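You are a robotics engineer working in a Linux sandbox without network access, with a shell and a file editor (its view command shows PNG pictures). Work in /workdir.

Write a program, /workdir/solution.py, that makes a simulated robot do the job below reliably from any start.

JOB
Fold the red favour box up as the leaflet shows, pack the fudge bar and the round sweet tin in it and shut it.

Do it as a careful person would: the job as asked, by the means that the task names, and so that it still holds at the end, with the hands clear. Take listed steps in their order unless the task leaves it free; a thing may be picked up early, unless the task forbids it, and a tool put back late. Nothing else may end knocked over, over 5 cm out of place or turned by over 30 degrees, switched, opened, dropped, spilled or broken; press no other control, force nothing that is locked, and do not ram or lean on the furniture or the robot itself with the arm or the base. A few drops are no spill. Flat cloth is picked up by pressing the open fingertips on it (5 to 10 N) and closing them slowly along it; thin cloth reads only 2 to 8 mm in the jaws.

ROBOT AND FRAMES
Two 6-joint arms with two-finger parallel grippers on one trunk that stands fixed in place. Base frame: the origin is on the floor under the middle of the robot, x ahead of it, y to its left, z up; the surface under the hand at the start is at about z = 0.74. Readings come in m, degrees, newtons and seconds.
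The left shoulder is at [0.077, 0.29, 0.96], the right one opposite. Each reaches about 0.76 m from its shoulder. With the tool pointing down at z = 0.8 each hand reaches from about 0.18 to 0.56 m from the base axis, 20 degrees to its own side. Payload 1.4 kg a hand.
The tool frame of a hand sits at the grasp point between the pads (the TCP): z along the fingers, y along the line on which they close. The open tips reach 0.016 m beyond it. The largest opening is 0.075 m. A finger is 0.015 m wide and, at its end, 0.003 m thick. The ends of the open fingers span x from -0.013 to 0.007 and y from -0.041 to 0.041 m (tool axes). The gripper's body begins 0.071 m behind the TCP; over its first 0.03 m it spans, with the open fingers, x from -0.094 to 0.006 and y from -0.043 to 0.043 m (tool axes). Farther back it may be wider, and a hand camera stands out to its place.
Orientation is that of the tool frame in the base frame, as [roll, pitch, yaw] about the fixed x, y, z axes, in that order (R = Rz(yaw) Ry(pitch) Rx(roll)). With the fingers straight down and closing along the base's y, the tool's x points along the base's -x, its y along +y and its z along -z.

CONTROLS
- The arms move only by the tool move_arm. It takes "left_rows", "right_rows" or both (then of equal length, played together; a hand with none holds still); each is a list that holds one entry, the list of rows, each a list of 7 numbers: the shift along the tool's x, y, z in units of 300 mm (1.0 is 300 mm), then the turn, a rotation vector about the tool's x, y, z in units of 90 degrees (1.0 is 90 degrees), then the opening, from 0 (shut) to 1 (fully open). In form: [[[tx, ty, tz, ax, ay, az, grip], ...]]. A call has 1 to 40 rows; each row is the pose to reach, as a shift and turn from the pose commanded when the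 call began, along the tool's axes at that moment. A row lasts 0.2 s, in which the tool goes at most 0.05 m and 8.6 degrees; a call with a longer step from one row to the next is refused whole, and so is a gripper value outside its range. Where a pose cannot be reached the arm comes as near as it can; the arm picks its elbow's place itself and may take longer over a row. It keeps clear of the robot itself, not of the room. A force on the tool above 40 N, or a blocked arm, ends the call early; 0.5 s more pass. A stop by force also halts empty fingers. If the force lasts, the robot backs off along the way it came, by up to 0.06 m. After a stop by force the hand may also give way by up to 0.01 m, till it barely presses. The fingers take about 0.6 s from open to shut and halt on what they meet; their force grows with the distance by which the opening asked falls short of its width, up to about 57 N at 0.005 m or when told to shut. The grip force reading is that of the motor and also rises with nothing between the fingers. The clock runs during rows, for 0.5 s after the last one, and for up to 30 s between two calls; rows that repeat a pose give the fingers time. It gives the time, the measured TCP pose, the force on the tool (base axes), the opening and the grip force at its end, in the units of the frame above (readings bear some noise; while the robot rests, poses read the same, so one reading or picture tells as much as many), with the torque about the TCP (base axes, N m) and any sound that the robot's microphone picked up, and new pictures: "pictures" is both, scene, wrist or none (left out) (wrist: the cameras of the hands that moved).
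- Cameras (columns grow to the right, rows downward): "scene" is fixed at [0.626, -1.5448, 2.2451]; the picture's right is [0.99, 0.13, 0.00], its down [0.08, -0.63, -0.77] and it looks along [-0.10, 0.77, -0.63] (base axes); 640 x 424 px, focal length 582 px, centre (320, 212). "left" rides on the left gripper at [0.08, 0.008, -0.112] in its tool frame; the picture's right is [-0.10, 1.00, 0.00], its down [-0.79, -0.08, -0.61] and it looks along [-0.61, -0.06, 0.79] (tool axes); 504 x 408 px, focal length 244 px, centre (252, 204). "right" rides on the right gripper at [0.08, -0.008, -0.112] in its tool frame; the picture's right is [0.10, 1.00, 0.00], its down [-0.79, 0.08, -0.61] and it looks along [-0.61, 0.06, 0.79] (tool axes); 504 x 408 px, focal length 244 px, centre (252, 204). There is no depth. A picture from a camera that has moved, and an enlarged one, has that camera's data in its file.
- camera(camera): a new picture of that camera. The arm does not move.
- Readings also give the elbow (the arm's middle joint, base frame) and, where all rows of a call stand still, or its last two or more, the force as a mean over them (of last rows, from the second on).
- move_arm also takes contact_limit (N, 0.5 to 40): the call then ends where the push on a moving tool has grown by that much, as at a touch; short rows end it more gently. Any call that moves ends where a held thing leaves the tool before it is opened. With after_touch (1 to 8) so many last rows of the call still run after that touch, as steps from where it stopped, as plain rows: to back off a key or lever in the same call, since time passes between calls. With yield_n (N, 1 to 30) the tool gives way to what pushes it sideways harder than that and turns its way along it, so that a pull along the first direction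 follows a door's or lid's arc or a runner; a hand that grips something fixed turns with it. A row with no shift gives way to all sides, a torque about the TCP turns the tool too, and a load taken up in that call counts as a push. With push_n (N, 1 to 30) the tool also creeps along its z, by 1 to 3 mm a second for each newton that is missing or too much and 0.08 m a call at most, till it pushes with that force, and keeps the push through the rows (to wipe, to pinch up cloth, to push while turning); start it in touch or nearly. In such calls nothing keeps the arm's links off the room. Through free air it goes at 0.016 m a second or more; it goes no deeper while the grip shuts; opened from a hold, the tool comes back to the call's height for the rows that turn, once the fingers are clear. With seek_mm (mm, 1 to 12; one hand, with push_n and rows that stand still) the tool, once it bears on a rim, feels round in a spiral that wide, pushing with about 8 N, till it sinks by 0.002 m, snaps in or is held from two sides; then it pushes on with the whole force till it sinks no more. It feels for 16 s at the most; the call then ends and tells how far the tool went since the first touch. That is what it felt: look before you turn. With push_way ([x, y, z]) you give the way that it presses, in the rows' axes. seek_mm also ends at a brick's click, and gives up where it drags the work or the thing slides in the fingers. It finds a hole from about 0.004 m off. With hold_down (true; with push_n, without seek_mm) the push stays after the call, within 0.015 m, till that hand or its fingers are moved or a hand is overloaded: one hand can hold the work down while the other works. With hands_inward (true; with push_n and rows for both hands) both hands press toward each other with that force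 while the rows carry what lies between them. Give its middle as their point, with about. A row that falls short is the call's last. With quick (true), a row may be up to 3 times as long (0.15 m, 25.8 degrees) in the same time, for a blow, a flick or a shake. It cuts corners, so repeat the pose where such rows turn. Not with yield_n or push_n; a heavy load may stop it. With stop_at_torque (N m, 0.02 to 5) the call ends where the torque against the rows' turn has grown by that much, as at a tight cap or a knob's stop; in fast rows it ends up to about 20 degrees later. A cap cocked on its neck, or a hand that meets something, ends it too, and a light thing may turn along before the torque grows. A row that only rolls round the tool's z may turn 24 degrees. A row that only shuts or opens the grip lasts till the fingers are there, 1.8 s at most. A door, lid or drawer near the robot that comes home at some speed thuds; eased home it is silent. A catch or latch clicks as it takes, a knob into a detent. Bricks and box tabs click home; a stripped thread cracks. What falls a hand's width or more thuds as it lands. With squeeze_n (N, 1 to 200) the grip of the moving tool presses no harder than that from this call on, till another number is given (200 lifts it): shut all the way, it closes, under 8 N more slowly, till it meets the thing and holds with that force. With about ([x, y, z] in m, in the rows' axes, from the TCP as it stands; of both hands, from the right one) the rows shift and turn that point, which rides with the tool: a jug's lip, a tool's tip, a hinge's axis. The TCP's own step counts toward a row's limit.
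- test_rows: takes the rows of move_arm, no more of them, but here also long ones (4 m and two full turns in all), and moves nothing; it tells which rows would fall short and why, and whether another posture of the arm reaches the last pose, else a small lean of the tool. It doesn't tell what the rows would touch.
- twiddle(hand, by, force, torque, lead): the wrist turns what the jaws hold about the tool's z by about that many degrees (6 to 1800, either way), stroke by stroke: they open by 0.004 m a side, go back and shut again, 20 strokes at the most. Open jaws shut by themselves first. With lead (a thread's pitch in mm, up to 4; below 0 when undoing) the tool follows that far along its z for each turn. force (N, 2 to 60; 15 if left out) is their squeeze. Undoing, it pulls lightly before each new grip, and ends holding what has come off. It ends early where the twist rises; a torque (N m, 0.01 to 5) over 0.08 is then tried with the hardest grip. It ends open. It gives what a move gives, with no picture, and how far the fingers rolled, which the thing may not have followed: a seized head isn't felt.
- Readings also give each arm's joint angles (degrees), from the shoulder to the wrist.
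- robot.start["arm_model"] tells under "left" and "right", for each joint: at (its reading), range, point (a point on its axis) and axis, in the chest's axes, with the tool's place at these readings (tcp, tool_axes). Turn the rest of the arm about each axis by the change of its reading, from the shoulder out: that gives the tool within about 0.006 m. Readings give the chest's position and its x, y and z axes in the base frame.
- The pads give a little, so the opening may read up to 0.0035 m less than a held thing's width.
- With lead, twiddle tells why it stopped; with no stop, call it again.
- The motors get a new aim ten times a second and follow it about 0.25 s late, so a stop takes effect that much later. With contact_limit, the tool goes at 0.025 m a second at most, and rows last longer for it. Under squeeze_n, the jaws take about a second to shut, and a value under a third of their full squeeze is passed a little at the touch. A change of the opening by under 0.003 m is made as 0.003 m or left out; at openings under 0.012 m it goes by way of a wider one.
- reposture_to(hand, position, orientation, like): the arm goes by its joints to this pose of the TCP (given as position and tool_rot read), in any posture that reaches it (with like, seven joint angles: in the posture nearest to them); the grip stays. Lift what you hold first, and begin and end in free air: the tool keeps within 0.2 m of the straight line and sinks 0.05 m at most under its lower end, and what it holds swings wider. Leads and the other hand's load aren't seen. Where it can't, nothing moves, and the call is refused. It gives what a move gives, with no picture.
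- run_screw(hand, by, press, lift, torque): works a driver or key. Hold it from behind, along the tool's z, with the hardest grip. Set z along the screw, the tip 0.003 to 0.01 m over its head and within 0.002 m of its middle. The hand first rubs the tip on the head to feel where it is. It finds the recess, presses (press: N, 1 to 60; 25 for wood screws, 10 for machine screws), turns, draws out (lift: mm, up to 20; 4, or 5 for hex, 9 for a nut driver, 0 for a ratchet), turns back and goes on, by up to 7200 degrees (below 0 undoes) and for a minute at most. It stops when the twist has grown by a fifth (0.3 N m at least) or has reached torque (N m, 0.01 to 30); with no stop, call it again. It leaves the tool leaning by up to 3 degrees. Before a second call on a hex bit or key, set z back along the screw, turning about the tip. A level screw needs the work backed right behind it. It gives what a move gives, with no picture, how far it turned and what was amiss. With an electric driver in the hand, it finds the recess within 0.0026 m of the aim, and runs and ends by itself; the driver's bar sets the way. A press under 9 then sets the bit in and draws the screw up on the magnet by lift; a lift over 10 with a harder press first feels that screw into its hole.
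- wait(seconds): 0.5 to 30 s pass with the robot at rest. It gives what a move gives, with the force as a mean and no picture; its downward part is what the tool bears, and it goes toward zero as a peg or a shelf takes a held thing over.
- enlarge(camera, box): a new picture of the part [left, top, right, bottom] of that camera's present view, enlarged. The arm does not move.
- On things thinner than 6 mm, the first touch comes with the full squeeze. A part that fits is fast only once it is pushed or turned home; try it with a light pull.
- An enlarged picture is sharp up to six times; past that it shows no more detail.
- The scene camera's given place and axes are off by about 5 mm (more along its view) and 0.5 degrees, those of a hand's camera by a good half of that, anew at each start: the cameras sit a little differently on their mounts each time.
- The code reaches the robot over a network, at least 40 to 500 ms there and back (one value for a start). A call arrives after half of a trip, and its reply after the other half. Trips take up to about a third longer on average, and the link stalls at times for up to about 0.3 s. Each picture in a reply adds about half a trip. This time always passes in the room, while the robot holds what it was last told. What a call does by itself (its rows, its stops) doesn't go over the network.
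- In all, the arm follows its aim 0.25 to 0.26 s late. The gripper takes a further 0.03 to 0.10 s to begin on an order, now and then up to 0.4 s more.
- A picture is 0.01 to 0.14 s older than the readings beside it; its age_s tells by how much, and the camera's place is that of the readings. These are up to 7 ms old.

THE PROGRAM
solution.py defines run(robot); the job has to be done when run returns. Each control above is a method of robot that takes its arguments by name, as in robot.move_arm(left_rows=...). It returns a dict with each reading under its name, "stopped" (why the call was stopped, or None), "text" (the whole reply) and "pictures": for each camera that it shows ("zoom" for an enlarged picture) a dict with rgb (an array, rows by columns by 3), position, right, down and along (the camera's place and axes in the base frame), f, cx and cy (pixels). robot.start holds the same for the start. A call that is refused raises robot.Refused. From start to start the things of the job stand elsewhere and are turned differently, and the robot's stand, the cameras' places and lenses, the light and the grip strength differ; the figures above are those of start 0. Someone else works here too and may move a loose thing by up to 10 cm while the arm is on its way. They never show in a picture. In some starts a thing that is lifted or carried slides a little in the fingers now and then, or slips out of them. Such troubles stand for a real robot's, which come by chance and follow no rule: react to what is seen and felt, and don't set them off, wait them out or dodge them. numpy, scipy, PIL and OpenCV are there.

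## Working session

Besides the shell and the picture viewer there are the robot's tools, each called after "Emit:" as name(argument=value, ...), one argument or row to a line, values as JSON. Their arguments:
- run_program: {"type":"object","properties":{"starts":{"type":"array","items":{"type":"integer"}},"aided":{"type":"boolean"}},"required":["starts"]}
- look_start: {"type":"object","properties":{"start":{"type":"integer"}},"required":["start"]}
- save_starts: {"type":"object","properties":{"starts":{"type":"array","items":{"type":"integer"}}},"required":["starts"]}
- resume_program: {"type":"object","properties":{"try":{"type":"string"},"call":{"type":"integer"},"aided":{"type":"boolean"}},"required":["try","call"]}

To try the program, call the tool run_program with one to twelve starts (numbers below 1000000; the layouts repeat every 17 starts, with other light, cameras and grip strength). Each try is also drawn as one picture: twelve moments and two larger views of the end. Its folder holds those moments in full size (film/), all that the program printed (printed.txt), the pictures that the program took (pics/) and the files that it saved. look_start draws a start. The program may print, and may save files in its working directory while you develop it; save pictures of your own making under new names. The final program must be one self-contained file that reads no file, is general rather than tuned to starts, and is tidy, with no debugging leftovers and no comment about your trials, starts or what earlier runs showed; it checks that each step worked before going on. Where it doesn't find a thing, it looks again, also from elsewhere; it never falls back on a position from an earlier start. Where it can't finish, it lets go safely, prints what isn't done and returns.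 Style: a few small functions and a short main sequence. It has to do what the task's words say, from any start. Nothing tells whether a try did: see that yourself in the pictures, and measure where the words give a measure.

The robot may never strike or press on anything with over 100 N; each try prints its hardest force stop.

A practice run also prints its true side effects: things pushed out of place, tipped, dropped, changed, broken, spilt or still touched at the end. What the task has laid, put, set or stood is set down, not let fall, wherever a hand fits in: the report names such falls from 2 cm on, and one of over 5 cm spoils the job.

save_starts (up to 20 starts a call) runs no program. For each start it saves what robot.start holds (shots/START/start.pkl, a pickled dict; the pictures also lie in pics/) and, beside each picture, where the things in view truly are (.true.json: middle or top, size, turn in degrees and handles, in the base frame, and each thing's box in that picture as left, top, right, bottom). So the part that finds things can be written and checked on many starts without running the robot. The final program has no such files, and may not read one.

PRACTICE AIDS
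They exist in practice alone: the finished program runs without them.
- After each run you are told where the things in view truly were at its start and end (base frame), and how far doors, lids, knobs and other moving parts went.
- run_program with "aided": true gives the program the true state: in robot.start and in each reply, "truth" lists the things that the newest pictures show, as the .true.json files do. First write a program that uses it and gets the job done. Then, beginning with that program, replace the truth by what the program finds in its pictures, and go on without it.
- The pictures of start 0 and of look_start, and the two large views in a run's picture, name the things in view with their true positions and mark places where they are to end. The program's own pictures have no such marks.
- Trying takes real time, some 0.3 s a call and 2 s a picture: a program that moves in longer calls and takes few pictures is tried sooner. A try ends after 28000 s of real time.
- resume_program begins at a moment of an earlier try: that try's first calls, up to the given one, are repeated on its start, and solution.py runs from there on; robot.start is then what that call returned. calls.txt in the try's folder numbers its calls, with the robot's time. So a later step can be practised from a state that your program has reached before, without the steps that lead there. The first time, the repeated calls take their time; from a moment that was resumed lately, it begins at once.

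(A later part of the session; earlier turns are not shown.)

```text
truly, at the end (base frame, m): red favour box left wall top middle [0.334, 0.208, 0.806], turned to 93.0 degrees (shut 90.0, open 0.0); red favour box left outer wall middle [0.332, 0.211, 0.774], turned to 89.6 degrees (shut 90.0, open 0.0); red favour box left lid wing middle [0.339, 0.202, 0.78], turned to 89.1 degrees (shut 90.0, open 0.0); red favour box left inner wall middle [0.336, 0.206, 0.774], turned to 86.4 degrees (shut 90.0, open 0.0); red favour box lid middle [0.402, 0.129, 0.804], turned to 90.9 degrees (shut 90.0, open 0.0); red favour box back wall middle [0.452, 0.171, 0.774], turned to 91.2 degrees (shut 90.0, open 0.0); red favour box right wall top middle [0.47, 0.048, 0.806], turned to 91.9 degrees (shut 90.0, open 0.0); red favour box front wall middle [0.351, 0.085, 0.774], turned to 89.2 degrees (shut 90.0, open 0.0); red favour box tuck flap middle [0.354, 0.087, 0.773], turned to 88.8 degrees (shut 90.0, open 0.0); red favour box right lid wing middle [0.465, 0.054, 0.78], turned to 89.1 degrees (shut 90.0, open 0.0); red favour box right outer wall middle [0.473, 0.046, 0.774], turned to 89.6 degrees (shut 90.0, open 0.0); red favour box right inner wall middle [0.468, 0.051, 0.774], turned to 87.5 degrees (shut 90.0, open 0.0); leaflet middle [0.594, 0.468, 0.873], turned -40.0 degrees; sweets parts board middle [0.621, -0.106, 0.744], turned -149.0 degrees
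truly, parts that move: red favour box back wall turns from 90 (shut) to 0 (open) degrees: -0 at the start, -0 to 122.4 on the way, 91.2 at the end; red favour box lid turns from 90 (shut) to 0 (open) degrees: 0 at the start, -1.5 to 90.9 on the way, 90.9 at the end; red favour box right back ear turns from 90 (shut) to 0 (open) degrees: 0 at the start, 0 to 90.1 on the way, 89.6 at the end; red favour box left back ear turns from 90 (shut) to 0 (open) degrees: 0 at the start, 0 to 89.6 on the way, 89.6 at the end; red favour box right lid wing turns from 90 (shut) to 0 (open) degrees: 0 at the start, -0.8 to 89.1 on the way, 89.1 at the end; red favour box left lid wing turns from 90 (shut) to 0 (open) degrees: 0 at the start, -1.4 to 89.1 on the way, 89.1 at the end; red favour box right outer wall turns from 90 (shut) to 0 (open) degrees: 0 at the start, -0.1 to 90.4 on the way, 89.6 at the end; red favour box left outer wall turns from 90 (shut) to 0 (open) degrees: 0 at the start, 0 to 90 on the way, 89.6 at the end

start 79: the program ran to its end; ended at 865 s after 518 calls; force stops 0; side effects: none; picture: runs/085_start79/film.png
truly, at the start (base frame, m): red favour box middle [0.367, 0.196, 0.741], turned -89.0 degrees; fudge bar middle [0.439, -0.191, 0.758], turned 132.0 degrees; red favour box inside top [0.371, 0.196, 0.743], turned -89.0 degrees; round sweet tin middle [0.356, -0.255, 0.759], turned 128.0 degrees; shredded paper tuft middle [0.278, -0.616, 0.983], turned -60.0 degrees; left small pail handle middle [0.297, -0.658, 0.929], turned to -0.0 degrees (shut 0.0, open 266.0); red favour box front wall middle [0.268, 0.194, 0.741], turned to 0.0 degrees (shut 90.0, open 0.0); shredded paper tuft middle [0.199, -0.661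, 0.983], turned -60.0 degrees; small tin pail middle [0.262, -0.678, 0.925], turned -60.0 degrees; red favour box back wall middle [0.466, 0.197, 0.741], turned to -0.0 degrees (shut 90.0, open 0.0); red favour box right outer wall middle [0.369, 0.055, 0.741], turned to 0.0 degrees (shut 90.0, open 0.0); red favour box right front ear middle [0.271, 0.06, 0.741], turned to -0.0 degrees (shut 90.0, open 0.0); red favour box left outer wall middle [0.365, 0.337, 0.741], turned to 0.0 degrees (shut 90.0, open 0.0); red favour box left front ear middle [0.268, 0.329, 0.741], turned to -0.0 degrees (shut 90.0, open 0.0); red favour box right wall top middle [0.369, 0.019, 0.741], turned to 0.0 degrees (shut 90.0, open 0.0); red favour box right back ear middle [0.467, 0.062, 0.741], turned to 0.0 degrees (shut 90.0, open 0.0)
truly, at the end (base frame, m): red favour box left wall top middle [0.327, 0.211, 0.806], turned to 93.3 degrees (shut 90.0, open 0.0); red favour box left outer wall middle [0.325, 0.214, 0.774], turned to 89.6 degrees (shut 90.0, open 0.0); red favour box left lid wing middle [0.332, 0.205, 0.78], turned to 89.1 degrees (shut 90.0, open 0.0); red favour box left inner wall middle [0.329, 0.208, 0.774], turned to 86.1 degrees (shut 90.0, open 0.0); sweets parts board middle [0.4, -0.221, 0.744], turned 128.0 degrees; red favour box lid middle [0.395, 0.13, 0.804], turned to 90.9 degrees (shut 90.0, open 0.0); red favour box back wall middle [0.445, 0.173, 0.774], turned to 91.2 degrees (shut 90.0, open 0.0); red favour box right wall top middle [0.462, 0.05, 0.806], turned to 92.3 degrees (shut 90.0, open 0.0); red favour box front wall middle [0.343, 0.087, 0.774], turned to 89.2 degrees (shut 90.0, open 0.0); red favour box tuck flap middle [0.345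, 0.089, 0.773], turned to 88.8 degrees (shut 90.0, open 0.0); red favour box right lid wing middle [0.457, 0.056, 0.78], turned to 89.1 degrees (shut 90.0, open 0.0); red favour box right outer wall middle [0.464, 0.047, 0.774], turned to 89.6 degrees (shut 90.0, open 0.0); red favour box right inner wall middle [0.46, 0.053, 0.774], turned to 87.1 degrees (shut 90.0, open 0.0)
truly, parts that move: left small pail handle turns from 0 (shut) to 266 (open) degrees: -0 at the start, -0 to -0 on the way, -0 at the end; red favour box front wall turns from 90 (shut) to 0 (open) degrees: 0 at the start, 0 to 135.5 on the way, 89.2 at the end; red favour box back wall turns from 90 (shut) to 0 (open) degrees: -0 at the start, -0.1 to 122.2 on the way, 91.2 at the end; red favour box right outer wall turns from 90 (shut) to 0 (open) degrees: 0 at the start, -0.1 to 90.4 on the way, 89.6 at the end; red favour box right front ear turns from 90 (shut) to 0 (open) degrees: -0 at the start, -1.5 to 90 on the way, 89.6 at the end; red favour box left outer wall turns from 90 (shut) to 0 (open) degrees: 0 at the start, 0 to 90 on the way, 89.6 at the end; red favour box left front ear turns from 90 (shut) to 0 (open) degrees: -0 at the start, -1.5 to 89.6 on the way, 89.6 at the end; red favour box right wall top turns from 90 (shut) to 0 (open) degrees: 0 at the start, -0.1 to 98 on the way, 92.3 at the end

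start 80: the program ran to its end; ended at 933 s after 524 calls; force stops 0; side effects: none; picture: runs/085_start80/film.png
truly, at the start (base frame, m): red favour box middle [0.444, 0.228, 0.741], turned -76.0 degrees; fudge bar middle [0.495, -0.188, 0.758], turned 148.0 degrees; red favour box inside top [0.447, 0.229, 0.743], turned -76.0 degrees; round sweet tin middle [0.434, -0.274, 0.759], turned 144.0 degrees; shredded paper tuft middle [0.378, -0.616, 0.983], turned -60.0 degrees; left small pail handle middle [0.397, -0.658, 0.929], turned to -0.0 degrees (shut 0.0, open 266.0); small tin pail middle [0.362, -0.678, 0.925], turned -60.0 degrees; red favour box left inner wall middle [0.393, 0.434, 0.741], turned to 0.0 degrees (shut 90.0, open 0.0); red favour box left wall top middle [0.401, 0.399, 0.741], turned to 0.0 degrees (shut 90.0, open 0.0); red favour box left outer wall middle [0.41, 0.365, 0.741], turned to 0.0 degrees (shut 90.0, open 0.0); red favour box left front ear middle [0.316, 0.335, 0.741], turned to -0.0 degrees (shut 90.0, open 0.0); red favour box left back ear middle [0.506, 0.382, 0.741], turned to 0.0 degrees (shut 90.0, open 0.0); sweets parts board middle [0.466, -0.229, 0.744], turned 144.0 degrees; red favour box left lid wing middle [0.607, 0.393, 0.741], turned to 0.0 degrees (shut 90.0, open 0.0); red favour box front wall middle [0.348, 0.204, 0.741], turned to 0.0 degrees (shut 90.0, open 0.0); long upturned crate middle [0.442, -0.817, 0.811], turned -60.0 degrees
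truly, at the end (base frame, m): red favour box left wall top middle [0.326, 0.218, 0.806], turned to 93.0 degrees (shut 90.0, open 0.0); red favour box left outer wall middle [0.323, 0.221, 0.774], turned to 89.6 degrees (shut 90.0, open 0.0); red favour box left lid wing middle [0.33, 0.212, 0.78], turned to 89.1 degrees (shut 90.0, open 0.0); red favour box left inner wall middle [0.328, 0.216, 0.774], turned to 86.3 degrees (shut 90.0, open 0.0); red favour box lid middle [0.394, 0.138, 0.804], turned to 90.9 degrees (shut 90.0, open 0.0); sweets parts board middle [0.466, -0.229, 0.744], turned 144.0 degrees; red favour box back wall middle [0.444, 0.181, 0.774], turned to 91.2 degrees (shut 90.0, open 0.0); red favour box right wall top middle [0.461, 0.058, 0.807], turned to 86.4 degrees (shut 90.0, open 0.0); red favour box front wall middle [0.342, 0.095, 0.774], turned to 89.2 degrees (shut 90.0, open 0.0); red favour box tuck flap middle [0.345, 0.097, 0.773], turned to 88.8 degrees (shut 90.0, open 0.0); red favour box right lid wing middle [0.456, 0.063, 0.78], turned to 89.1 degrees (shut 90.0, open 0.0); red favour box right outer wall middle [0.463, 0.055, 0.774], turned to 89.6 degrees (shut 90.0, open 0.0); red favour box right inner wall middle [0.459, 0.061, 0.775], turned to 93.0 degrees (shut 90.0, open 0.0)
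truly, parts that move: left small pail handle turns from 0 (shut) to 266 (open) degrees: -0 at the start, -0 to -0 on the way, -0 at the end; red favour box left inner wall turns from 90 (shut) to 0 (open) degrees: 0 at the start, 0 to 105.2 on the way, 86.3 at the end; red favour box left wall top turns from 90 (shut) to 0 (open) degrees: 0 at the start, 0 to 98.4 on the way, 93 at the end; red favour box left outer wall turns from 90 (shut) to 0 (open) degrees: 0 at the start, 0 to 90 on the way, 89.6 at the end; red favour box left front ear turns from 90 (shut) to 0 (open) degrees: -0 at the start, -0.8 to 89.6 on the way, 89.6 at the end; red favour box left back ear turns from 90 (shut) to 0 (open) degrees: 0 at the start, 0 to 89.6 on the way, 89.6 at the end; red favour box left lid wing turns from 90 (shut) to 0 (open) degrees: 0 at the start, -1.4 to 89.1 on the way, 89.1 at the end; red favour box front wall turns from 90 (shut) to 0 (open) degrees: 0 at the start, 0 to 134.7 on the way, 89.2 at the end

start 81: the program ran to its end; ended at 485 s after 252 calls; force stops 0; side effects: favour front is still touched; picture: runs/085_start81/film.png
truly, at the start (base frame, m): red favour box middle [0.354, 0.257, 0.741], turned -62.0 degrees; fudge bar middle [0.577, -0.054, 0.758], turned -26.0 degrees; red favour box inside top [0.358, 0.259, 0.743], turned -62.0 degrees; round sweet tin middle [0.629, 0.037, 0.759], turned -30.0 degrees; red favour box front wall middle [0.267, 0.211, 0.741], turned to 0.0 degrees (shut 90.0, open 0.0); red favour box left front ear middle [0.204, 0.33, 0.741], turned to -0.0 degrees (shut 90.0, open 0.0); red favour box left outer wall middle [0.288, 0.382, 0.741], turned to 0.0 degrees (shut 90.0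, open 0.0); red favour box back wall middle [0.442, 0.304, 0.741], turned to -0.0 degrees (shut 90.0, open 0.0); red favour box left wall top middle [0.271, 0.413, 0.741], turned to 0.0 degrees (shut 90.0, open 0.0); red favour box right front ear middle [0.332, 0.092, 0.741], turned to -0.0 degrees (shut 90.0, open 0.0); red favour box right outer wall middle [0.421, 0.133, 0.741], turned to 0.0 degrees (shut 90.0, open 0.0); red favour box left back ear middle [0.377, 0.422, 0.741], turned to 0.0 degrees (shut 90.0, open 0.0); red favour box left inner wall middle [0.254, 0.444, 0.741], turned to 0.0 degrees (shut 90.0, open 0.0); red favour box right wall top middle [0.438, 0.102, 0.741], turned to 0.0 degrees (shut 90.0, open 0.0); red favour box right back ear middle [0.504, 0.185, 0.741], turned to 0.0 degrees (shut 90.0, open 0.0); red favour box right inner wall middle [0.455, 0.07, 0.741], turned to 0.0 degrees (shut 90.0, open 0.0)
truly, at the end (base frame, m): red favour box middle [0.346, 0.214, 0.755], turned -78.0 degrees; fudge bar middle [0.579, -0.075, 0.758], turned -29.0 degrees; red favour box inside top [0.35, 0.215, 0.757], turned -78.0 degrees; round sweet tin middle [0.635, 0.014, 0.759], turned -32.0 degrees; red favour box front wall middle [0.278, 0.197, 0.787], turned to 83.3 degrees (shut 90.0, open 0.0); red favour box left front ear middle [0.25, 0.328, 0.798], turned to -1.0 degrees (shut 90.0, open 0.0); red favour box right back ear middle [0.469, 0.102, 0.749], turned to 1.3 degrees (shut 90.0, open 0.0); red favour box right lid wing middle [0.562, 0.134, 0.771], turned to 1.3 degrees (shut 90.0, open 0.0); red favour box left outer wall middle [0.317, 0.352, 0.768], turned to 0.0 degrees (shut 90.0, open 0.0); red favour box back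 wall middle [0.443, 0.234, 0.761], turned to 9.6 degrees (shut 90.0, open 0.0); red favour box right outer wall middle [0.375, 0.077, 0.743], turned to 2.0 degrees (shut 90.0, open 0.0); red favour box left wall top middle [0.31, 0.387, 0.771], turned to 0.1 degrees (shut 90.0, open 0.0); red favour box lid middle [0.536, 0.252, 0.781], turned to 3.8 degrees (shut 90.0, open 0.0); red favour box right wall top middle [0.382, 0.042, 0.742], turned to 2.0 degrees (shut 90.0, open 0.0); red favour box left inner wall middle [0.302, 0.421, 0.775], turned to 0.1 degrees (shut 90.0, open 0.0); red favour box right inner wall middle [0.39, 0.007, 0.741], turned to 1.2 degrees (shut 90.0, open 0.0)
truly, parts that move: red favour box front wall turns from 90 (shut) to 0 (open) degrees: 0 at the start, 0 to 136.9 on the way, 83.3 at the end; red favour box left front ear turns from 90 (shut) to 0 (open) degrees: -0 at the start, -3.3 to -0 on the way, -1 at the end; red favour box left outer wall turns from 90 (shut) to 0 (open) degrees: 0 at the start, 0 to 0.1 on the way, 0 at the end; red favour box back wall turns from 90 (shut) to 0 (open) degrees: -0 at the start, -0.1 to 20.5 on the way, 9.6 at the end; red favour box left wall top turns from 90 (shut) to 0 (open) degrees: 0 at the start, -0.1 to 0.1 on the way, 0.1 at the end; red favour box right front ear turns from 90 (shut) to 0 (open) degrees: -0 at the start, -3.3 to 0.4 on the way, -1.4 at the end; red favour box right outer wall turns from 90 (shut) to 0 (open) degrees: 0 at the start, 0 to 2.2 on the way, 2 at the end; red favour box left back ear turns from 90 (shut) to 0 (open) degrees: 0 at the start, 0 to 0.3 on the way, 0 at the end

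start 82: the program ran to its end; ended at 1114 s after 559 calls; force stops 0; side effects: none; picture: runs/085_start82/film.png
truly, at the start (base frame, m): red favour box middle [0.358, 0.185, 0.741], turned -72.0 degrees; fudge bar middle [0.646, -0.065, 0.758], turned -151.0 degrees; red favour box inside top [0.362, 0.187, 0.743], turned -72.0 degrees; round sweet tin middle [0.691, -0.16, 0.759], turned -155.0 degrees; red favour box front wall middle [0.264, 0.155, 0.741], turned to 0.0 degrees (shut 90.0, open 0.0); red favour box back wall middle [0.452, 0.216, 0.741], turned to -0.0 degrees (shut 90.0, open 0.0); red favour box left outer wall middle [0.314, 0.32, 0.741], turned to 0.0 degrees (shut 90.0, open 0.0); red favour box right outer wall middle [0.402, 0.051, 0.741], turned to 0.0 degrees (shut 90.0, open 0.0); red favour box left front ear middle [0.223, 0.283, 0.741], turned to -0.0 degrees (shut 90.0, open 0.0); red favour box right front ear middle [0.307, 0.027, 0.741], turned to -0.0 degrees (shut 90.0, open 0.0); red favour box left back ear middle [0.409, 0.344, 0.741], turned to 0.0 degrees (shut 90.0, open 0.0); red favour box left wall top middle [0.303, 0.354, 0.741], turned to 0.0 degrees (shut 90.0, open 0.0); red favour box right back ear middle [0.493, 0.088, 0.741], turned to 0.0 degrees (shut 90.0, open 0.0); red favour box right wall top middle [0.413, 0.017, 0.741], turned to 0.0 degrees (shut 90.0, open 0.0); red favour box left inner wall middle [0.292, 0.387, 0.741], turned to 0.0 degrees (shut 90.0, open 0.0); red favour box lid middle [0.545, 0.246, 0.741], turned to 0.0 degrees (shut 90.0, open 0.0)
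truly, at the end (base frame, m): red favour box left wall top middle [0.313, 0.21, 0.806], turned to 93.0 degrees (shut 90.0, open 0.0); red favour box left outer wall middle [0.311, 0.213, 0.774], turned to 89.6 degrees (shut 90.0, open 0.0); red favour box left lid wing middle [0.318, 0.204, 0.78], turned to 89.1 degrees (shut 90.0, open 0.0); red favour box left inner wall middle [0.316, 0.207, 0.774], turned to 86.4 degrees (shut 90.0, open 0.0); red favour box lid middle [0.381, 0.13, 0.804], turned to 90.9 degrees (shut 90.0, open 0.0); red favour box back wall middle [0.432, 0.172, 0.774], turned to 91.2 degrees (shut 90.0, open 0.0); red favour box right wall top middle [0.449, 0.049, 0.806], turned to 92.8 degrees (shut 90.0, open 0.0); red favour box front wall middle [0.33, 0.086, 0.774], turned to 89.2 degrees (shut 90.0, open 0.0); red favour box tuck flap middle [0.333, 0.088, 0.773], turned to 88.8 degrees (shut 90.0, open 0.0); red favour box right lid wing middle [0.444, 0.055, 0.78], turned to 89.1 degrees (shut 90.0, open 0.0); red favour box right outer wall middle [0.451, 0.047, 0.774], turned to 89.6 degrees (shut 90.0, open 0.0); red favour box right inner wall middle [0.447, 0.052, 0.774], turned to 86.6 degrees (shut 90.0, open 0.0); sweets parts board middle [0.668, -0.11, 0.744], turned -155.0 degrees
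truly, parts that move: red favour box front wall turns from 90 (shut) to 0 (open) degrees: 0 at the start, 0 to 135.7 on the way, 89.2 at the end; red favour box back wall turns from 90 (shut) to 0 (open) degrees: -0 at the start, -0.1 to 121.5 on the way, 91.2 at the end; red favour box left outer wall turns from 90 (shut) to 0 (open) degrees: 0 at the start, 0 to 90.2 on the way, 89.6 at the end; red favour box right outer wall turns from 90 (shut) to 0 (open) degrees: 0 at the start, -0.1 to 90.4 on the way, 89.6 at the end; red favour box left front ear turns from 90 (shut) to 0 (open) degrees: -0 at the start, -1.8 to 90.7 on the way, 89.6 at the end; red favour box right front ear turns from 90 (shut) to 0 (open) degrees: -0 at the start, -1.8 to 90 on the way, 89.6 at the end; red favour box left back ear turns from 90 (shut) to 0 (open) degrees: 0 at the start, 0 to 89.8 on the way, 89.6 at the end; red favour box left wall top turns from 90 (shut) to 0 (open) degrees: 0 at the start, 0 to 98.3 on the way, 93 at the end

start 83: the program ran to its end; ended at 901 s after 575 calls; force stops 0; side effects: favour flap is still touched; favour fudge is still touched; picture: runs/085_start83/film.png
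truly, at the start (base frame, m): red favour box middle [0.346, 0.249, 0.741], turned -38.0 degrees; fudge bar middle [0.623, -0.015, 0.758], turned -164.0 degrees; red favour box inside top [0.348, 0.252, 0.743], turned -38.0 degrees; round sweet tin middle [0.645, -0.118, 0.759], turned -168.0 degrees; red favour box front wall middle [0.286, 0.171, 0.741], turned to 0.0 degrees (shut 90.0, open 0.0); red favour box left front ear middle [0.18, 0.254, 0.741], turned to -0.0 degrees (shut 90.0, open 0.0); red favour box right front ear middle [0.393, 0.089, 0.741], turned to -0.0 degrees (shut 90.0, open 0.0); red favour box left outer wall middle [0.235, 0.335, 0.741], turned to 0.0 degrees (shut 90.0, open 0.0); red favour box right outer wall middle [0.457, 0.163, 0.741], turned to 0.0 degrees (shut 90.0, open 0.0); red favour box left wall top middle [0.206, 0.357, 0.741], turned to 0.0 degrees (shut 90.0, open 0.0); red favour box back wall middle [0.407, 0.327, 0.741], turned to -0.0 degrees (shut 90.0, open 0.0); red favour box right wall top middle [0.486, 0.141, 0.741], turned to 0.0 degrees (shut 90.0, open 0.0); water jug middle [0.531, -0.629, 0.865], turned 135.0 degrees; red favour box left inner wall middle [0.178, 0.379, 0.741], turned to 0.0 degrees (shut 90.0, open 0.0); red favour box left back ear middle [0.299, 0.409, 0.741], turned to 0.0 degrees (shut 90.0, open 0.0); red favour box right inner wall middle [0.514, 0.119, 0.741], turned to 0.0 degrees (shut 90.0, open 0.0)
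truly, at the end (base frame, m): red favour box middle [0.416, 0.138, 0.742], turned -41.0 degrees; fudge bar middle [0.445, 0.131, 0.834], turned -138.0 degrees; red favour box inside top [0.419, 0.141, 0.743], turned -41.0 degrees; round sweet tin middle [0.392, 0.163, 0.753], turned -128.0 degrees; red favour box lid middle [0.463, 0.191, 0.871], turned to -2.0 degrees (shut 90.0, open 0.0); red favour box right wall top middle [0.495, 0.068, 0.807], turned to 92.1 degrees (shut 90.0, open 0.0); red favour box right lid wing middle [0.521, 0.107, 0.874], turned to 84.1 degrees (shut 90.0, open 0.0); red favour box front wall middle [0.372, 0.088, 0.774], turned to 90.2 degrees (shut 90.0, open 0.0); red favour box back wall middle [0.46, 0.188, 0.774], turned to 89.3 degrees (shut 90.0, open 0.0); red favour box right inner wall middle [0.492, 0.071, 0.774], turned to 87.2 degrees (shut 90.0, open 0.0); red favour box right outer wall middle [0.497, 0.066, 0.774], turned to 89.6 degrees (shut 90.0, open 0.0); red favour box tuck flap middle [0.452, 0.178, 0.958], turned to 44.9 degrees (shut 90.0, open 0.0); red favour box left lid wing middle [0.373, 0.237, 0.874], turned to 87.2 degrees (shut 90.0, open 0.0); red favour box left wall top middle [0.337, 0.207, 0.806], turned to 92.9 degrees (shut 90.0, open 0.0); red favour box left inner wall middle [0.34, 0.205, 0.774], turned to 86.5 degrees (shut 90.0, open 0.0); red favour box left outer wall middle [0.334, 0.21, 0.774], turned to 89.6 degrees (shut 90.0, open 0.0)
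truly, parts that move: red favour box front wall turns from 90 (shut) to 0 (open) degrees: 0 at the start, 0 to 137.1 on the way, 90.2 at the end; red favour box left front ear turns from 90 (shut) to 0 (open) degrees: -0 at the start, -3.4 to 89.8 on the way, 89.6 at the end; red favour box right front ear turns from 90 (shut) to 0 (open) degrees: -0 at the start, -3.4 to 90 on the way, 89.6 at the end; red favour box left outer wall turns from 90 (shut) to 0 (open) degrees: 0 at the start, 0 to 90.3 on the way, 89.6 at the end; red favour box right outer wall turns from 90 (shut) to 0 (open) degrees: 0 at the start, -0.1 to 90.4 on the way, 89.6 at the end; red favour box left wall top turns from 90 (shut) to 0 (open) degrees: 0 at the start, 0 to 95.2 on the way, 92.9 at the end; red favour box back wall turns from 90 (shut) to 0 (open) degrees: -0 at the start, -0.1 to 122.7 on the way, 89.3 at the end; red favour box right wall top turns from 90 (shut) to 0 (open) degrees: 0 at the start, -0.1 to 94.1 on the way, 92.1 at the end

start 84: the program ran to its end; ended at 884 s after 511 calls; force stops 0; side effects: none; picture: runs/085_start84/film.png
truly, at the start (base frame, m): red favour box middle [0.415, 0.213, 0.741], turned -58.0 degrees; fudge bar middle [0.499, -0.256, 0.758], turned -5.0 degrees; red favour box inside top [0.419, 0.215, 0.743], turned -58.0 degrees; round sweet tin middle [0.515, -0.152, 0.759], turned -9.0 degrees; red favour box front wall middle [0.331, 0.161, 0.741], turned to 0.0 degrees (shut 90.0, open 0.0); red favour box right front ear middle [0.403, 0.047, 0.741], turned to -0.0 degrees (shut 90.0, open 0.0); left small pail handle middle [0.397, -0.658, 0.929], turned to -0.0 degrees (shut 0.0, open 266.0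); small tin pail middle [0.362, -0.678, 0.925], turned -60.0 degrees; red favour box right outer wall middle [0.489, 0.093, 0.741], turned to 0.0 degrees (shut 90.0, open 0.0); red favour box left front ear middle [0.261, 0.277, 0.741], turned to -0.0 degrees (shut 90.0, open 0.0); red favour box left outer wall middle [0.341, 0.333, 0.741], turned to 0.0 degrees (shut 90.0, open 0.0); red favour box back wall middle [0.5, 0.265, 0.741], turned to -0.0 degrees (shut 90.0, open 0.0); red favour box right wall top middle [0.508, 0.062, 0.741], turned to 0.0 degrees (shut 90.0, open 0.0); red favour box left wall top middle [0.323, 0.364, 0.741], turned to 0.0 degrees (shut 90.0, open 0.0); red favour box right back ear middle [0.569, 0.149, 0.741], turned to 0.0 degrees (shut 90.0, open 0.0); red favour box right inner wall middle [0.526, 0.032, 0.741], turned to 0.0 degrees (shut 90.0, open 0.0)
truly, at the end (base frame, m): red favour box left wall top middle [0.32, 0.213, 0.806], turned to 93.2 degrees (shut 90.0, open 0.0); red favour box left outer wall middle [0.318, 0.215, 0.774], turned to 89.6 degrees (shut 90.0, open 0.0); red favour box left lid wing middle [0.325, 0.207, 0.78], turned to 89.1 degrees (shut 90.0, open 0.0); red favour box left inner wall middle [0.323, 0.21, 0.774], turned to 86.2 degrees (shut 90.0, open 0.0); red favour box lid middle [0.389, 0.133, 0.804], turned to 90.9 degrees (shut 90.0, open 0.0); red favour box back wall middle [0.439, 0.176, 0.774], turned to 91.2 degrees (shut 90.0, open 0.0); red favour box right wall top middle [0.458, 0.053, 0.806], turned to 92.4 degrees (shut 90.0, open 0.0); sweets parts board middle [0.506, -0.207, 0.744], turned -9.0 degrees; red favour box front wall middle [0.338, 0.089, 0.774], turned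 to 89.2 degrees (shut 90.0, open 0.0); red favour box right lid wing middle [0.452, 0.059, 0.78], turned to 89.1 degrees (shut 90.0, open 0.0); red favour box right outer wall middle [0.46, 0.051, 0.774], turned to 89.6 degrees (shut 90.0, open 0.0); red favour box right inner wall middle [0.455, 0.056, 0.774], turned to 87.0 degrees (shut 90.0, open 0.0)
truly, parts that move: red favour box front wall turns from 90 (shut) to 0 (open) degrees: 0 at the start, 0 to 135.1 on the way, 89.2 at the end; red favour box right front ear turns from 90 (shut) to 0 (open) degrees: -0 at the start, -1.2 to 90 on the way, 89.6 at the end; left small pail handle turns from 0 (shut) to 266 (open) degrees: -0 at the start, -0 to -0 on the way, -0 at the end; red favour box right outer wall turns from 90 (shut) to 0 (open) degrees: 0 at the start, -0.1 to 90.4 on the way, 89.6 at the end; red favour box left front ear turns from 90 (shut) to 0 (open) degrees: -0 at the start, -1.2 to 89.7 on the way, 89.6 at the end; red favour box left outer wall turns from 90 (shut) to 0 (open) degrees: 0 at the start, 0 to 90.2 on the way, 89.6 at the end; red favour box back wall turns from 90 (shut) to 0 (open) degrees: -0 at the start, -0.1 to 121.3 on the way, 91.2 at the end; red favour box right wall top turns from 90 (shut) to 0 (open) degrees: 0 at the start, -0.1 to 98 on the way, 92.4 at the end
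```

```bash
cd /workdir/dev; ./brief 085
```

```text
== start73: sur47 front126 back181 ears229 sr291 sl346 wl381 wr425 tuck435 get435 toD453 p1482 p2510 shut542 end546 
== start74: sur47 front181 back228 ears275 sr338 sl384 wl418 wr462 tuck472 get472 toD490 p1520 p2548 shut579 end583 
== start75: sur47 front132 back189 ears236 sr305 sl351 wl386 wr430 tuck440 get440 toD458 p1487 p2515 shut545 end549 
== start76: sur47 front124 back177 ears226 sr285 sl332 wl366 wr410 tuck420 get420 toD438 p1469 p2497 shut527 end531 
== start77: sur47 front114 back161 ears207 sr271 sl317 wl352 wr396 tuck406 get406 toD424 p1453 p2481 shut513 end517 
== start78: sur47 front140 back194 ears249 sr319 [there is no free way for the left] sl386 wl421 wr465 tuck475 get475 toD493 p1523 p2551 shut581 end585 
== start79: sur47 front120 back165 ears211 sr275 sl321 wl355 wr399 tuck409 get409 toD427 p1456 p2484 shut514 end518 
== start80: sur47 front120 back166 ears212 sr279 sl325 wl359 wr403 tuck413 get413 toD431 p1460 p2488 shut520 end524 
== start81: sur47 front100 4x[back wall is not folded far enough] ! FAILED: the back wall is not folded far enough 
== start82: sur47 front131 back179 ears225 sr296 sl361 wl395 wr439 tuck449 get449 toD467 p1497 p2525 shut555 end559 
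== start83: sur47 front115 back170 ears216 sr281 sl327 wl362 wr406 tuck416 get416 toD434 p1463 2x[fudge bar is not in the] [box has moved] [right cannot reach its work] ! FAILED: the right cannot reach its work 
== start84: sur47 front112 back160 ears207 sr266 sl312 wl346 wr390 tuck400 get400 toD418 p1447 p2475 shut507 end511 
```

```bash
cd /workdir/runs; awk '/^MARK front/{f=1} f' 085_start81/log.txt | cut -c1-150 | head -60; echo ......; awk '/^MARK p1/{f=1} f' 085_start83/log.txt | cut -c1-150 | head -50
```

```text
MARK front 100 t=173 (354 212 -75) fw:75
+ 104 look take_hold 0.90 (355 210 -75) fw:77
? plan take_hold l 1:j18
+ 108 look confirm 0.90 (355 210 -75) fw:77
. 109 take_hold l -56 -73 30 e -1 0 -1 F -2 0 0 w2.3/55  
. 110 end_front l -56 -69 30 e 0 1 0 F -1 -1 9 w2.3/55  
! plan pin r 1:c670
. 112 bear_down r 94 89 -1 e 2 -1 -2 F 1 -1 14 w0.0/38  
. 113 bear_down r 94 87 -4 e 2 -3 -6 F 2 -3 21 w0.0/37  
. 114 ift_floor l -56 -35 109 e 0 -2 1 F -4 2 0 w2.3/55  
. 115 ift_floor r 97 105 59 e 0 3 0 F -1 1 -2 w0.0/37  
. 116 ift_floor l -45 -71 34 e 10 0 3 F -2 1 4 w2.3/55  
. 117 end_front l -46 -41 23 e 9 4 2 F 2 0 8 w2.3/55  
. 119 end_front l -47 -78 31 e 9 -8 1 F 0 -1 3 w2.3/55  
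+ 122 look overfold_front 0.90 (352 196 -76) fw:83 bw:6
Trying again: the back wall is not folded far enough.
. 123 ear_hands r 84 110 57 e 1 -2 -2 F -1 3 -1 w14.8/0  
. 125 let_go l -81 -70 82 e 2 5 2 F 1 -1 0 w40.2/0  
. 126 ear_hands l -104 -72 128 e 0 5 1 F 0 -1 -1 w55.4/0  
+ 130 look attempt 0.90 (353 199 -76) fw:83 bw:-1
+ 134 look take_hold 0.88 (354 200 -76) fw:82 bw:-1
+ 138 look confirm 0.82 (354 199 -76) fw:81 bw:-0
. 139 take_hold l -56 -73 30 e -1 -2 -1 F 0 1 0 w2.0/55  
. 140 end_front l -59 -75 28 e -3 -5 -3 F 0 2 -1 w2.0/55  
. 142 carry l -56 -70 30 e 0 1 0 F 0 -1 1 w2.0/55  
. 143 carry l -56 -70 32 e 0 1 1 F 0 1 -2 w2.0/55  
. 144 end_front l -57 -77 30 e -2 -6 -2 F 0 -1 0 w2.0/55  
+ 147 look carry 0.89 (353 228 -78) fw:81 bw:1
. 148 end_front l -56 -67 29 e -2 -6 -3 F 0 -1 1 w2.0/55  
! plan pin r 1:c655
. 150 bear_down r 93 90 -1 e 1 0 -3 F 2 -4 14 w0.0/38  
. 151 bear_down r 93 89 -5 e 1 -1 -6 F 2 -3 20 w0.0/38  
. 152 bear_down r 94 87 -7 e 2 -3 -8 F 2 -3 23 w0.0/38  
. 153 ift_floor l -54 -26 106 e -1 -3 1 F -6 2 -1 w2.3/55  
. 154 ift_floor r 92 97 57 e 0 1 0 F 0 1 -2 w0.0/38  
. 155 ift_floor l -46 -63 35 e 7 -2 3 F -2 1 2 w2.0/55  
. 156 end_front l -45 -33 16 e 9 4 1 F 1 1 8 w2.0/55  
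. 158 end_front l -51 -68 31 e 3 -7 -1 F -1 0 -1 w2.0/55  
+ 161 look overfold_front 0.70*** (359 223 -79) fw:84 bw:7
Trying again: the back wall is not folded far enough.
. 162 ear_hands r 85 94 59 e 0 0 1 F 1 -2 -1 w14.8/0  
. 164 let_go l -79 -70 82 e 0 4 1 F 0 0 -1 w40.2/0  
. 165 ear_hands l -100 -75 128 e 0 1 1 F 0 -1 -1 w55.0/0  
+ 169 look attempt 0.87** (358 225 -78) fw:87 bw:-1
+ 173 look take_hold 0.82 (358 226 -78) fw:86 bw:-1
+ 177 look confirm 0.75 (359 226 -78) fw:85 bw:-1
. 178 take_hold l -56 -70 31 e -1 -1 -1 F -1 -1 1 w2.0/56  
. 179 end_front l -60 -82 26 e -4 -12 -4 F -1 0 1 w2.0/55  
! plan pin r 1:c647
. 181 bear_down r 93 90 -1 e 1 0 -3 F 2 -3 14 w0.0/39  
. 182 bear_down r 94 88 -5 e 2 -2 -7 F 1 0 21 w0.0/39  
. 183 ift_floor l -56 -36 109 e -1 -3 1 F -4 2 0 w2.3/55  
. 184 ift_floor r 95 103 60 e -1 2 1 F 0 1 -1 w0.0/39  
. 185 ift_floor l -48 -72 32 e 8 -2 2 F -1 1 2 w2.0/55  
. 186 end_front l -46 -33 15 e 10 11 -6 F 0 -2 4 w2.0/55  
. 188 end_front l -52 -77 30 e 4 -6 0 F 0 1 0 w2.0/55  
+ 191 look overfold_front 0.79*** (355 219 -79) fw:81 bw:10
Trying again: the back wall is not folded far enough.
. 192 ear_hands r 90 107 61 e 1 0 0 F -2 5 -1 w14.8/0  
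. 194 let_go l -80 -72 82 e 1 4 1 F 1 0 -3 w40.2/0  
......
MARK p1 463 t=749 (399 131 -50) tf:50 rlw:85 llw:81
+ 467 look pack 0.86 (399 131 -50) tf:51 rlw:85 llw:82
+ 470 sight fudge 1.46 624 -22 768
+ 473 sight fudge 1.06 621 -24 768
. 474 take r 258 59 37 e -1 -2 0 F -2 -4 0 w74.5/0  
. 476 take r 261 68 12 e -1 -1 0 F -2 -6 0 w74.5/0  
. 478 p_lightly r 263 72 12 e 0 2 0 F 0 -3 0 w63.6/0  
. 479 p_lightly r 263 72 12 e 0 3 0 F 0 2 -1 w46.4/0  
. 480 p_lightly r 263 72 12 e 0 2 -1 F 0 2 0 w44.5/5  
. 481 p_lightly r 263 72 12 e 0 2 -1 F 1 4 1 w44.5/5  
!NOTE 482 stopped in row 3 (right hand): the held thing left the tool
. 482 take r 256 53 49 e 0 0 0 F 0 -1 0 w25.0/0  
Trying again: the fudge bar is not in the hand.
. 483 ear_hands l -218 55 237 e 0 0 1 F 0 1 1 w74.9/0  
. 485 ear_hands r 243 19 82 e -1 -5 -4 F 1 3 -2 w14.8/0  
+ 489 look attempt 0.88 (399 131 -50) tf:50 rlw:82 llw:87
+ 493 look pack 0.84 (399 131 -50) tf:50 rlw:85 llw:87
+ 496 sight fudge 1.20 607 -27 768
+ 499 sight fudge 1.05 607 -29 768
. 500 take r 253 45 39 e 0 -1 1 F -1 -4 0 w74.9/0  
. 502 take r 256 54 14 e 0 -1 2 F -2 -4 1 w74.9/0  
. 504 p_lightly r 256 56 13 e 0 1 1 F 1 2 0 w65.9/0  
. 505 p_lightly r 257 55 12 e 1 0 0 F -1 0 0 w48.0/0  
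. 506 p_lightly r 256 56 12 e 0 1 0 F 1 -1 0 w44.1/5  
. 507 p_lightly r 256 56 12 e 0 1 0 F -1 -2 0 w44.1/5  
. 508 take r 251 40 51 e 0 -1 -1 F 0 4 -2 w44.1/5  
!NOTE 509 stopped in row 11 (right hand): the held thing left the tool
Trying again: the fudge bar is not in the hand.
. 510 ear_hands l -218 54 240 e 0 0 1 F 1 1 0 w74.9/0  
. 512 ear_hands r 190 -18 168 e 0 1 1 F 0 -1 0 w14.8/0  
+ 516 look attempt 0.87 (399 132 -50) tf:50 rlw:81 llw:87
+ 520 look pack 0.84 (399 131 -50) tf:50 rlw:85 llw:87
+ 523 sight fudge 1.35 548 -22 759
+ 526 sight fudge 1.29 555 -23 768
. 527 take r 215 10 38 e 0 0 0 F 0 -4 2 w74.9/0  
. 529 take r 218 17 14 e -1 -1 1 F 0 -2 2 w74.9/0  
. 531 p_lightly r 219 21 13 e 0 2 1 F -1 0 0 w58.9/0  
. 532 p_lightly r 219 21 14 e 0 2 1 F 0 0 1 w44.5/3  
. 533 p_lightly r 219 21 13 e 0 2 1 F -1 -1 1 w44.5/5  
. 534 take r 215 6 51 e 1 1 -2 F 1 3 -1 w44.1/4  
+ 538 look confirm 0.79 (399 131 -50) tf:50 rlw:85 llw:88
. 539 set_down r 37 0 19 e 1 -4 -2 F 0 1 1 w44.1/4  
. 541 set_down r 36 1 6 e 0 -3 -1 F 1 -3 4 w44.1/3  
. 542 set_down r 36 7 94 e 0 3 2 F 0 0 -1 w57.7/0  
+ 544 inbox fudge True 38 -10 22 -96
? plan plan_grip r 1:h20
. 546 take r 36 -31 36 e 0 -2 0 F 0 -3 1 w74.9/0  
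. 548 take r 36 -22 11 e -1 -1 1 F 0 -4 1 w74.9/0  
. 550 p_lightly r 36 -21 11 e -2 1 1 F 1 0 1 w56.9/0  
. 551 p_lightly r 36 -20 12 e -1 2 1 F 0 0 1 w43.7/9  
```

```bash
cd /workdir/dev; sed -n 1,14p src/g_folding.py; sed -n 53,122p src/g_folding.py; grep -h "plan pin" ../runs/08[245]_*/log.txt | sort | uniq -c | sort -k1nr | head -20; for d in ../runs/08[245]_*; do echo -n "${d##*start}:$(grep -m1 -B12 'bear_down' $d/log.txt | grep -E '^\+' | tail -1 | grep -o '(.*)') "; done
```

```text
# ---------------------------------------------------------------- the leaflet's steps

SLANT = unit(np.array([-32.0, 0, -33]))
SPRUNG_BACK = {"front wall": 77, "back wall": 63}

# Where the arms can do each step: the box's least and greatest x, y and yaw, then places (mm) that the hands need.
PINCH_ZONE = (0.345, 0.04, -88), (0.395, 0.26, -25), (-145, -70, 60), (-60, -130, 100), (70, -155, 110)
BACK_ZONE = (0.35, -0.06, -93), (0.365, 0.18, -87), (-200, -125, 115)
SIDE_ZONE = (0.345, -0.06, -93), (0.365, 0.2, -87), (290, 0, 25), (-290, 0, 25), (420, 0, 130), (-420, 0, 130)
WING_ZONE = (0.365, 0.04, -79), (0.385, 0.15, -73), (-330, 60, 190)
TUCK_ZONE = (0.39, 0.18, -91), (0.405, 0.205, -87)
ASIDE_ZONE = (0.33, 0.2, -91), (0.35, 0.22, -80)
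SHUT_ZONE = (0.365, 0, -49), (0.415, 0.13, -42), (0, 200, 120), (20, -220, 40)

def overfold_front(arm):
    bend_front(arm, (90, 3), (115, 5), (136, 5))
    arm.rig.call("wait", seconds=2)
    bend_front(arm, (110, 0), (82, 0))
    settle(arm)
    arm.rig.look()


def fold_front_wall(rig):
    arm = rig.left
    if rig.angle("front wall") < 50:
        stand_by(rig.right, 0.36)
        drag(arm, PINCH_ZONE)
        for _ in range(7):
            if rig.angle("front wall") < 26:
                ratchet_front(arm)
        require(rig, "front wall", 20)
        scoop_front(arm)
        bend_front(arm, (82, 3))
    hold(arm)
    carry(arm, BACK_ZONE)
    overfold_front(arm)
    let_go(arm)


def lift_floor(arm):
    """Start the back crease: with the back wall pinned, swing the floor up by the front wall."""
    def swung(angle):
        return rig.panels({"back wall": angle, "front wall": 82 - angle**2 / 110}, crease @ spin(X, -angle) @ inv(crease))

    rig = arm.rig
    hold(arm)
    crease, grasp = rig.hinge("back wall"), inv(rig.panels()["front wall"]) @ arm.goal
    pin(arm.other, [(92, 90)], swung(np.array([0, 76])))
    arm.move(*(Step(swung(angle)["front wall"] @ grasp, 0, 3 * swung(angle)["floor"][:3, 2]) for angle in (20, 40, 60, 78, 78)),
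             *(Step(swung(angle)["front wall"] @ grasp) for angle in (55, 36)))
    arm.other.move(Step(arm.other.tool), Step(pose(0.06 * Z) @ arm.other.tool))
    rig.expect({"back wall": 28})
    with suppress(Failed):
        arm.move(*(Step(swung(angle)["front wall"] @ grasp) for angle in (18, 0)), pace=0.01)
    overfold_front(arm)
    require(rig, "back wall", 15)


def fold_back_wall(rig):
    """The open right jaws take the tuck flap between them and, with the floor pinned, turn the back wall over."""
    def fork(angle, give=9, off=0, x=62):
        panels = rig.panels({"back wall": angle, "lid": give})
        place, ahead = apply(panels["tuck flap"], mm(x, 290, -2 - off)), panels["tuck flap"][:3, 2]
        return one_finger(place, ahead, JAWS, give / 5 * ahead, panels, 35)._replace(touching=not off)

    if rig.angle("back wall") < 15:
        carry(rig.left, BACK_ZONE)
        lift_floor(rig.left)
    carry(rig.left, BACK_ZONE)
    pin(rig.right, [(140, 0)])
    let_go(rig.left)
    pin(rig.left, [(-100, -8), (-100, 0), (-100, 10)], rig.panels({"front wall": range(68, 85, 4), "back wall": range(98, 123, 6), "lid": 9}))
    start, rest = rig.angle("back wall"), 61
    steps = approach(rig.right, fork(start, 0, 27, 120), fork(start, 0, 27), *map(fork, np.linspace(start + 12, 120, 8)),
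                     fork(105, 6), fork(90, 2), fork(74, 0), fork(rest, 0, 35), fork(rest, 0, 35, 125))
    rig.expect({"back wall": rest})
    rig.right.move(*steps[:-5])
    rig.call("wait", seconds=2)
    rig.right.move(*steps[-5:])
    rig.left.move(Step(rig.left.tool))
    take_hold(rig.right)
    stand_by(rig.left)
    require(rig, "back wall", 48)

      2 ? plan pin l 1:c15
      2 ? plan pin l 1:c22
      2 ? plan pin l 1:c28
      2 ? plan pin l 1:c29
      2 ? plan pin r 1:c25
      1 ! plan pin r 1:c647
      1 ! plan pin r 1:c649
      1 ! plan pin r 1:c650
      1 ! plan pin r 1:c654
      1 ! plan pin r 1:c655
      1 ! plan pin r 1:c657
      1 ! plan pin r 1:c670
      1 ? plan pin l 1:c16
      1 ? plan pin l 1:c20
      1 ? plan pin l 1:c21
      1 ? plan pin l 1:c24
      1 ? plan pin l 1:c25
      1 ? plan pin l 1:c32
      1 ? plan pin r 1:c16
      1 ? plan pin r 1:c21
51:(267 124 -60) 52:(308 224 -29) 53:(259 248 -28) 54:(285 -61 -72) 55:(264 144 -34) 56:(262 247 -32) 57:(382 188 -57) 58:(281 200 -78) 59:(321 192 -7) 60:(395 226 -81) 61:(267 150 -37) 62:(364 199 -89) 63:(446 223 -76) 64:(350 256 -62) 65:(362 183 -72) 66:(347 248 -38) 67:(414 214 -58) 68:(269 121 -60) 69:(310 225 -29) 70:(260 248 -28) 71:(285 -59 -72) 72:(261 144 -34) 86:(310 223 -29) 87:(262 246 -28) 73:(261 250 -32) 74:(388 187 -58) 75:(277 200 -78) 76:(319 194 -7) 77:(398 226 -80) 78:(261 149 -37) 79:(362 197 -89) 80:(446 220 -77) 81:(350 254 -62) 82:(356 189 -72) 83:(347 244 -38) 84:(416 210 -59) 
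```

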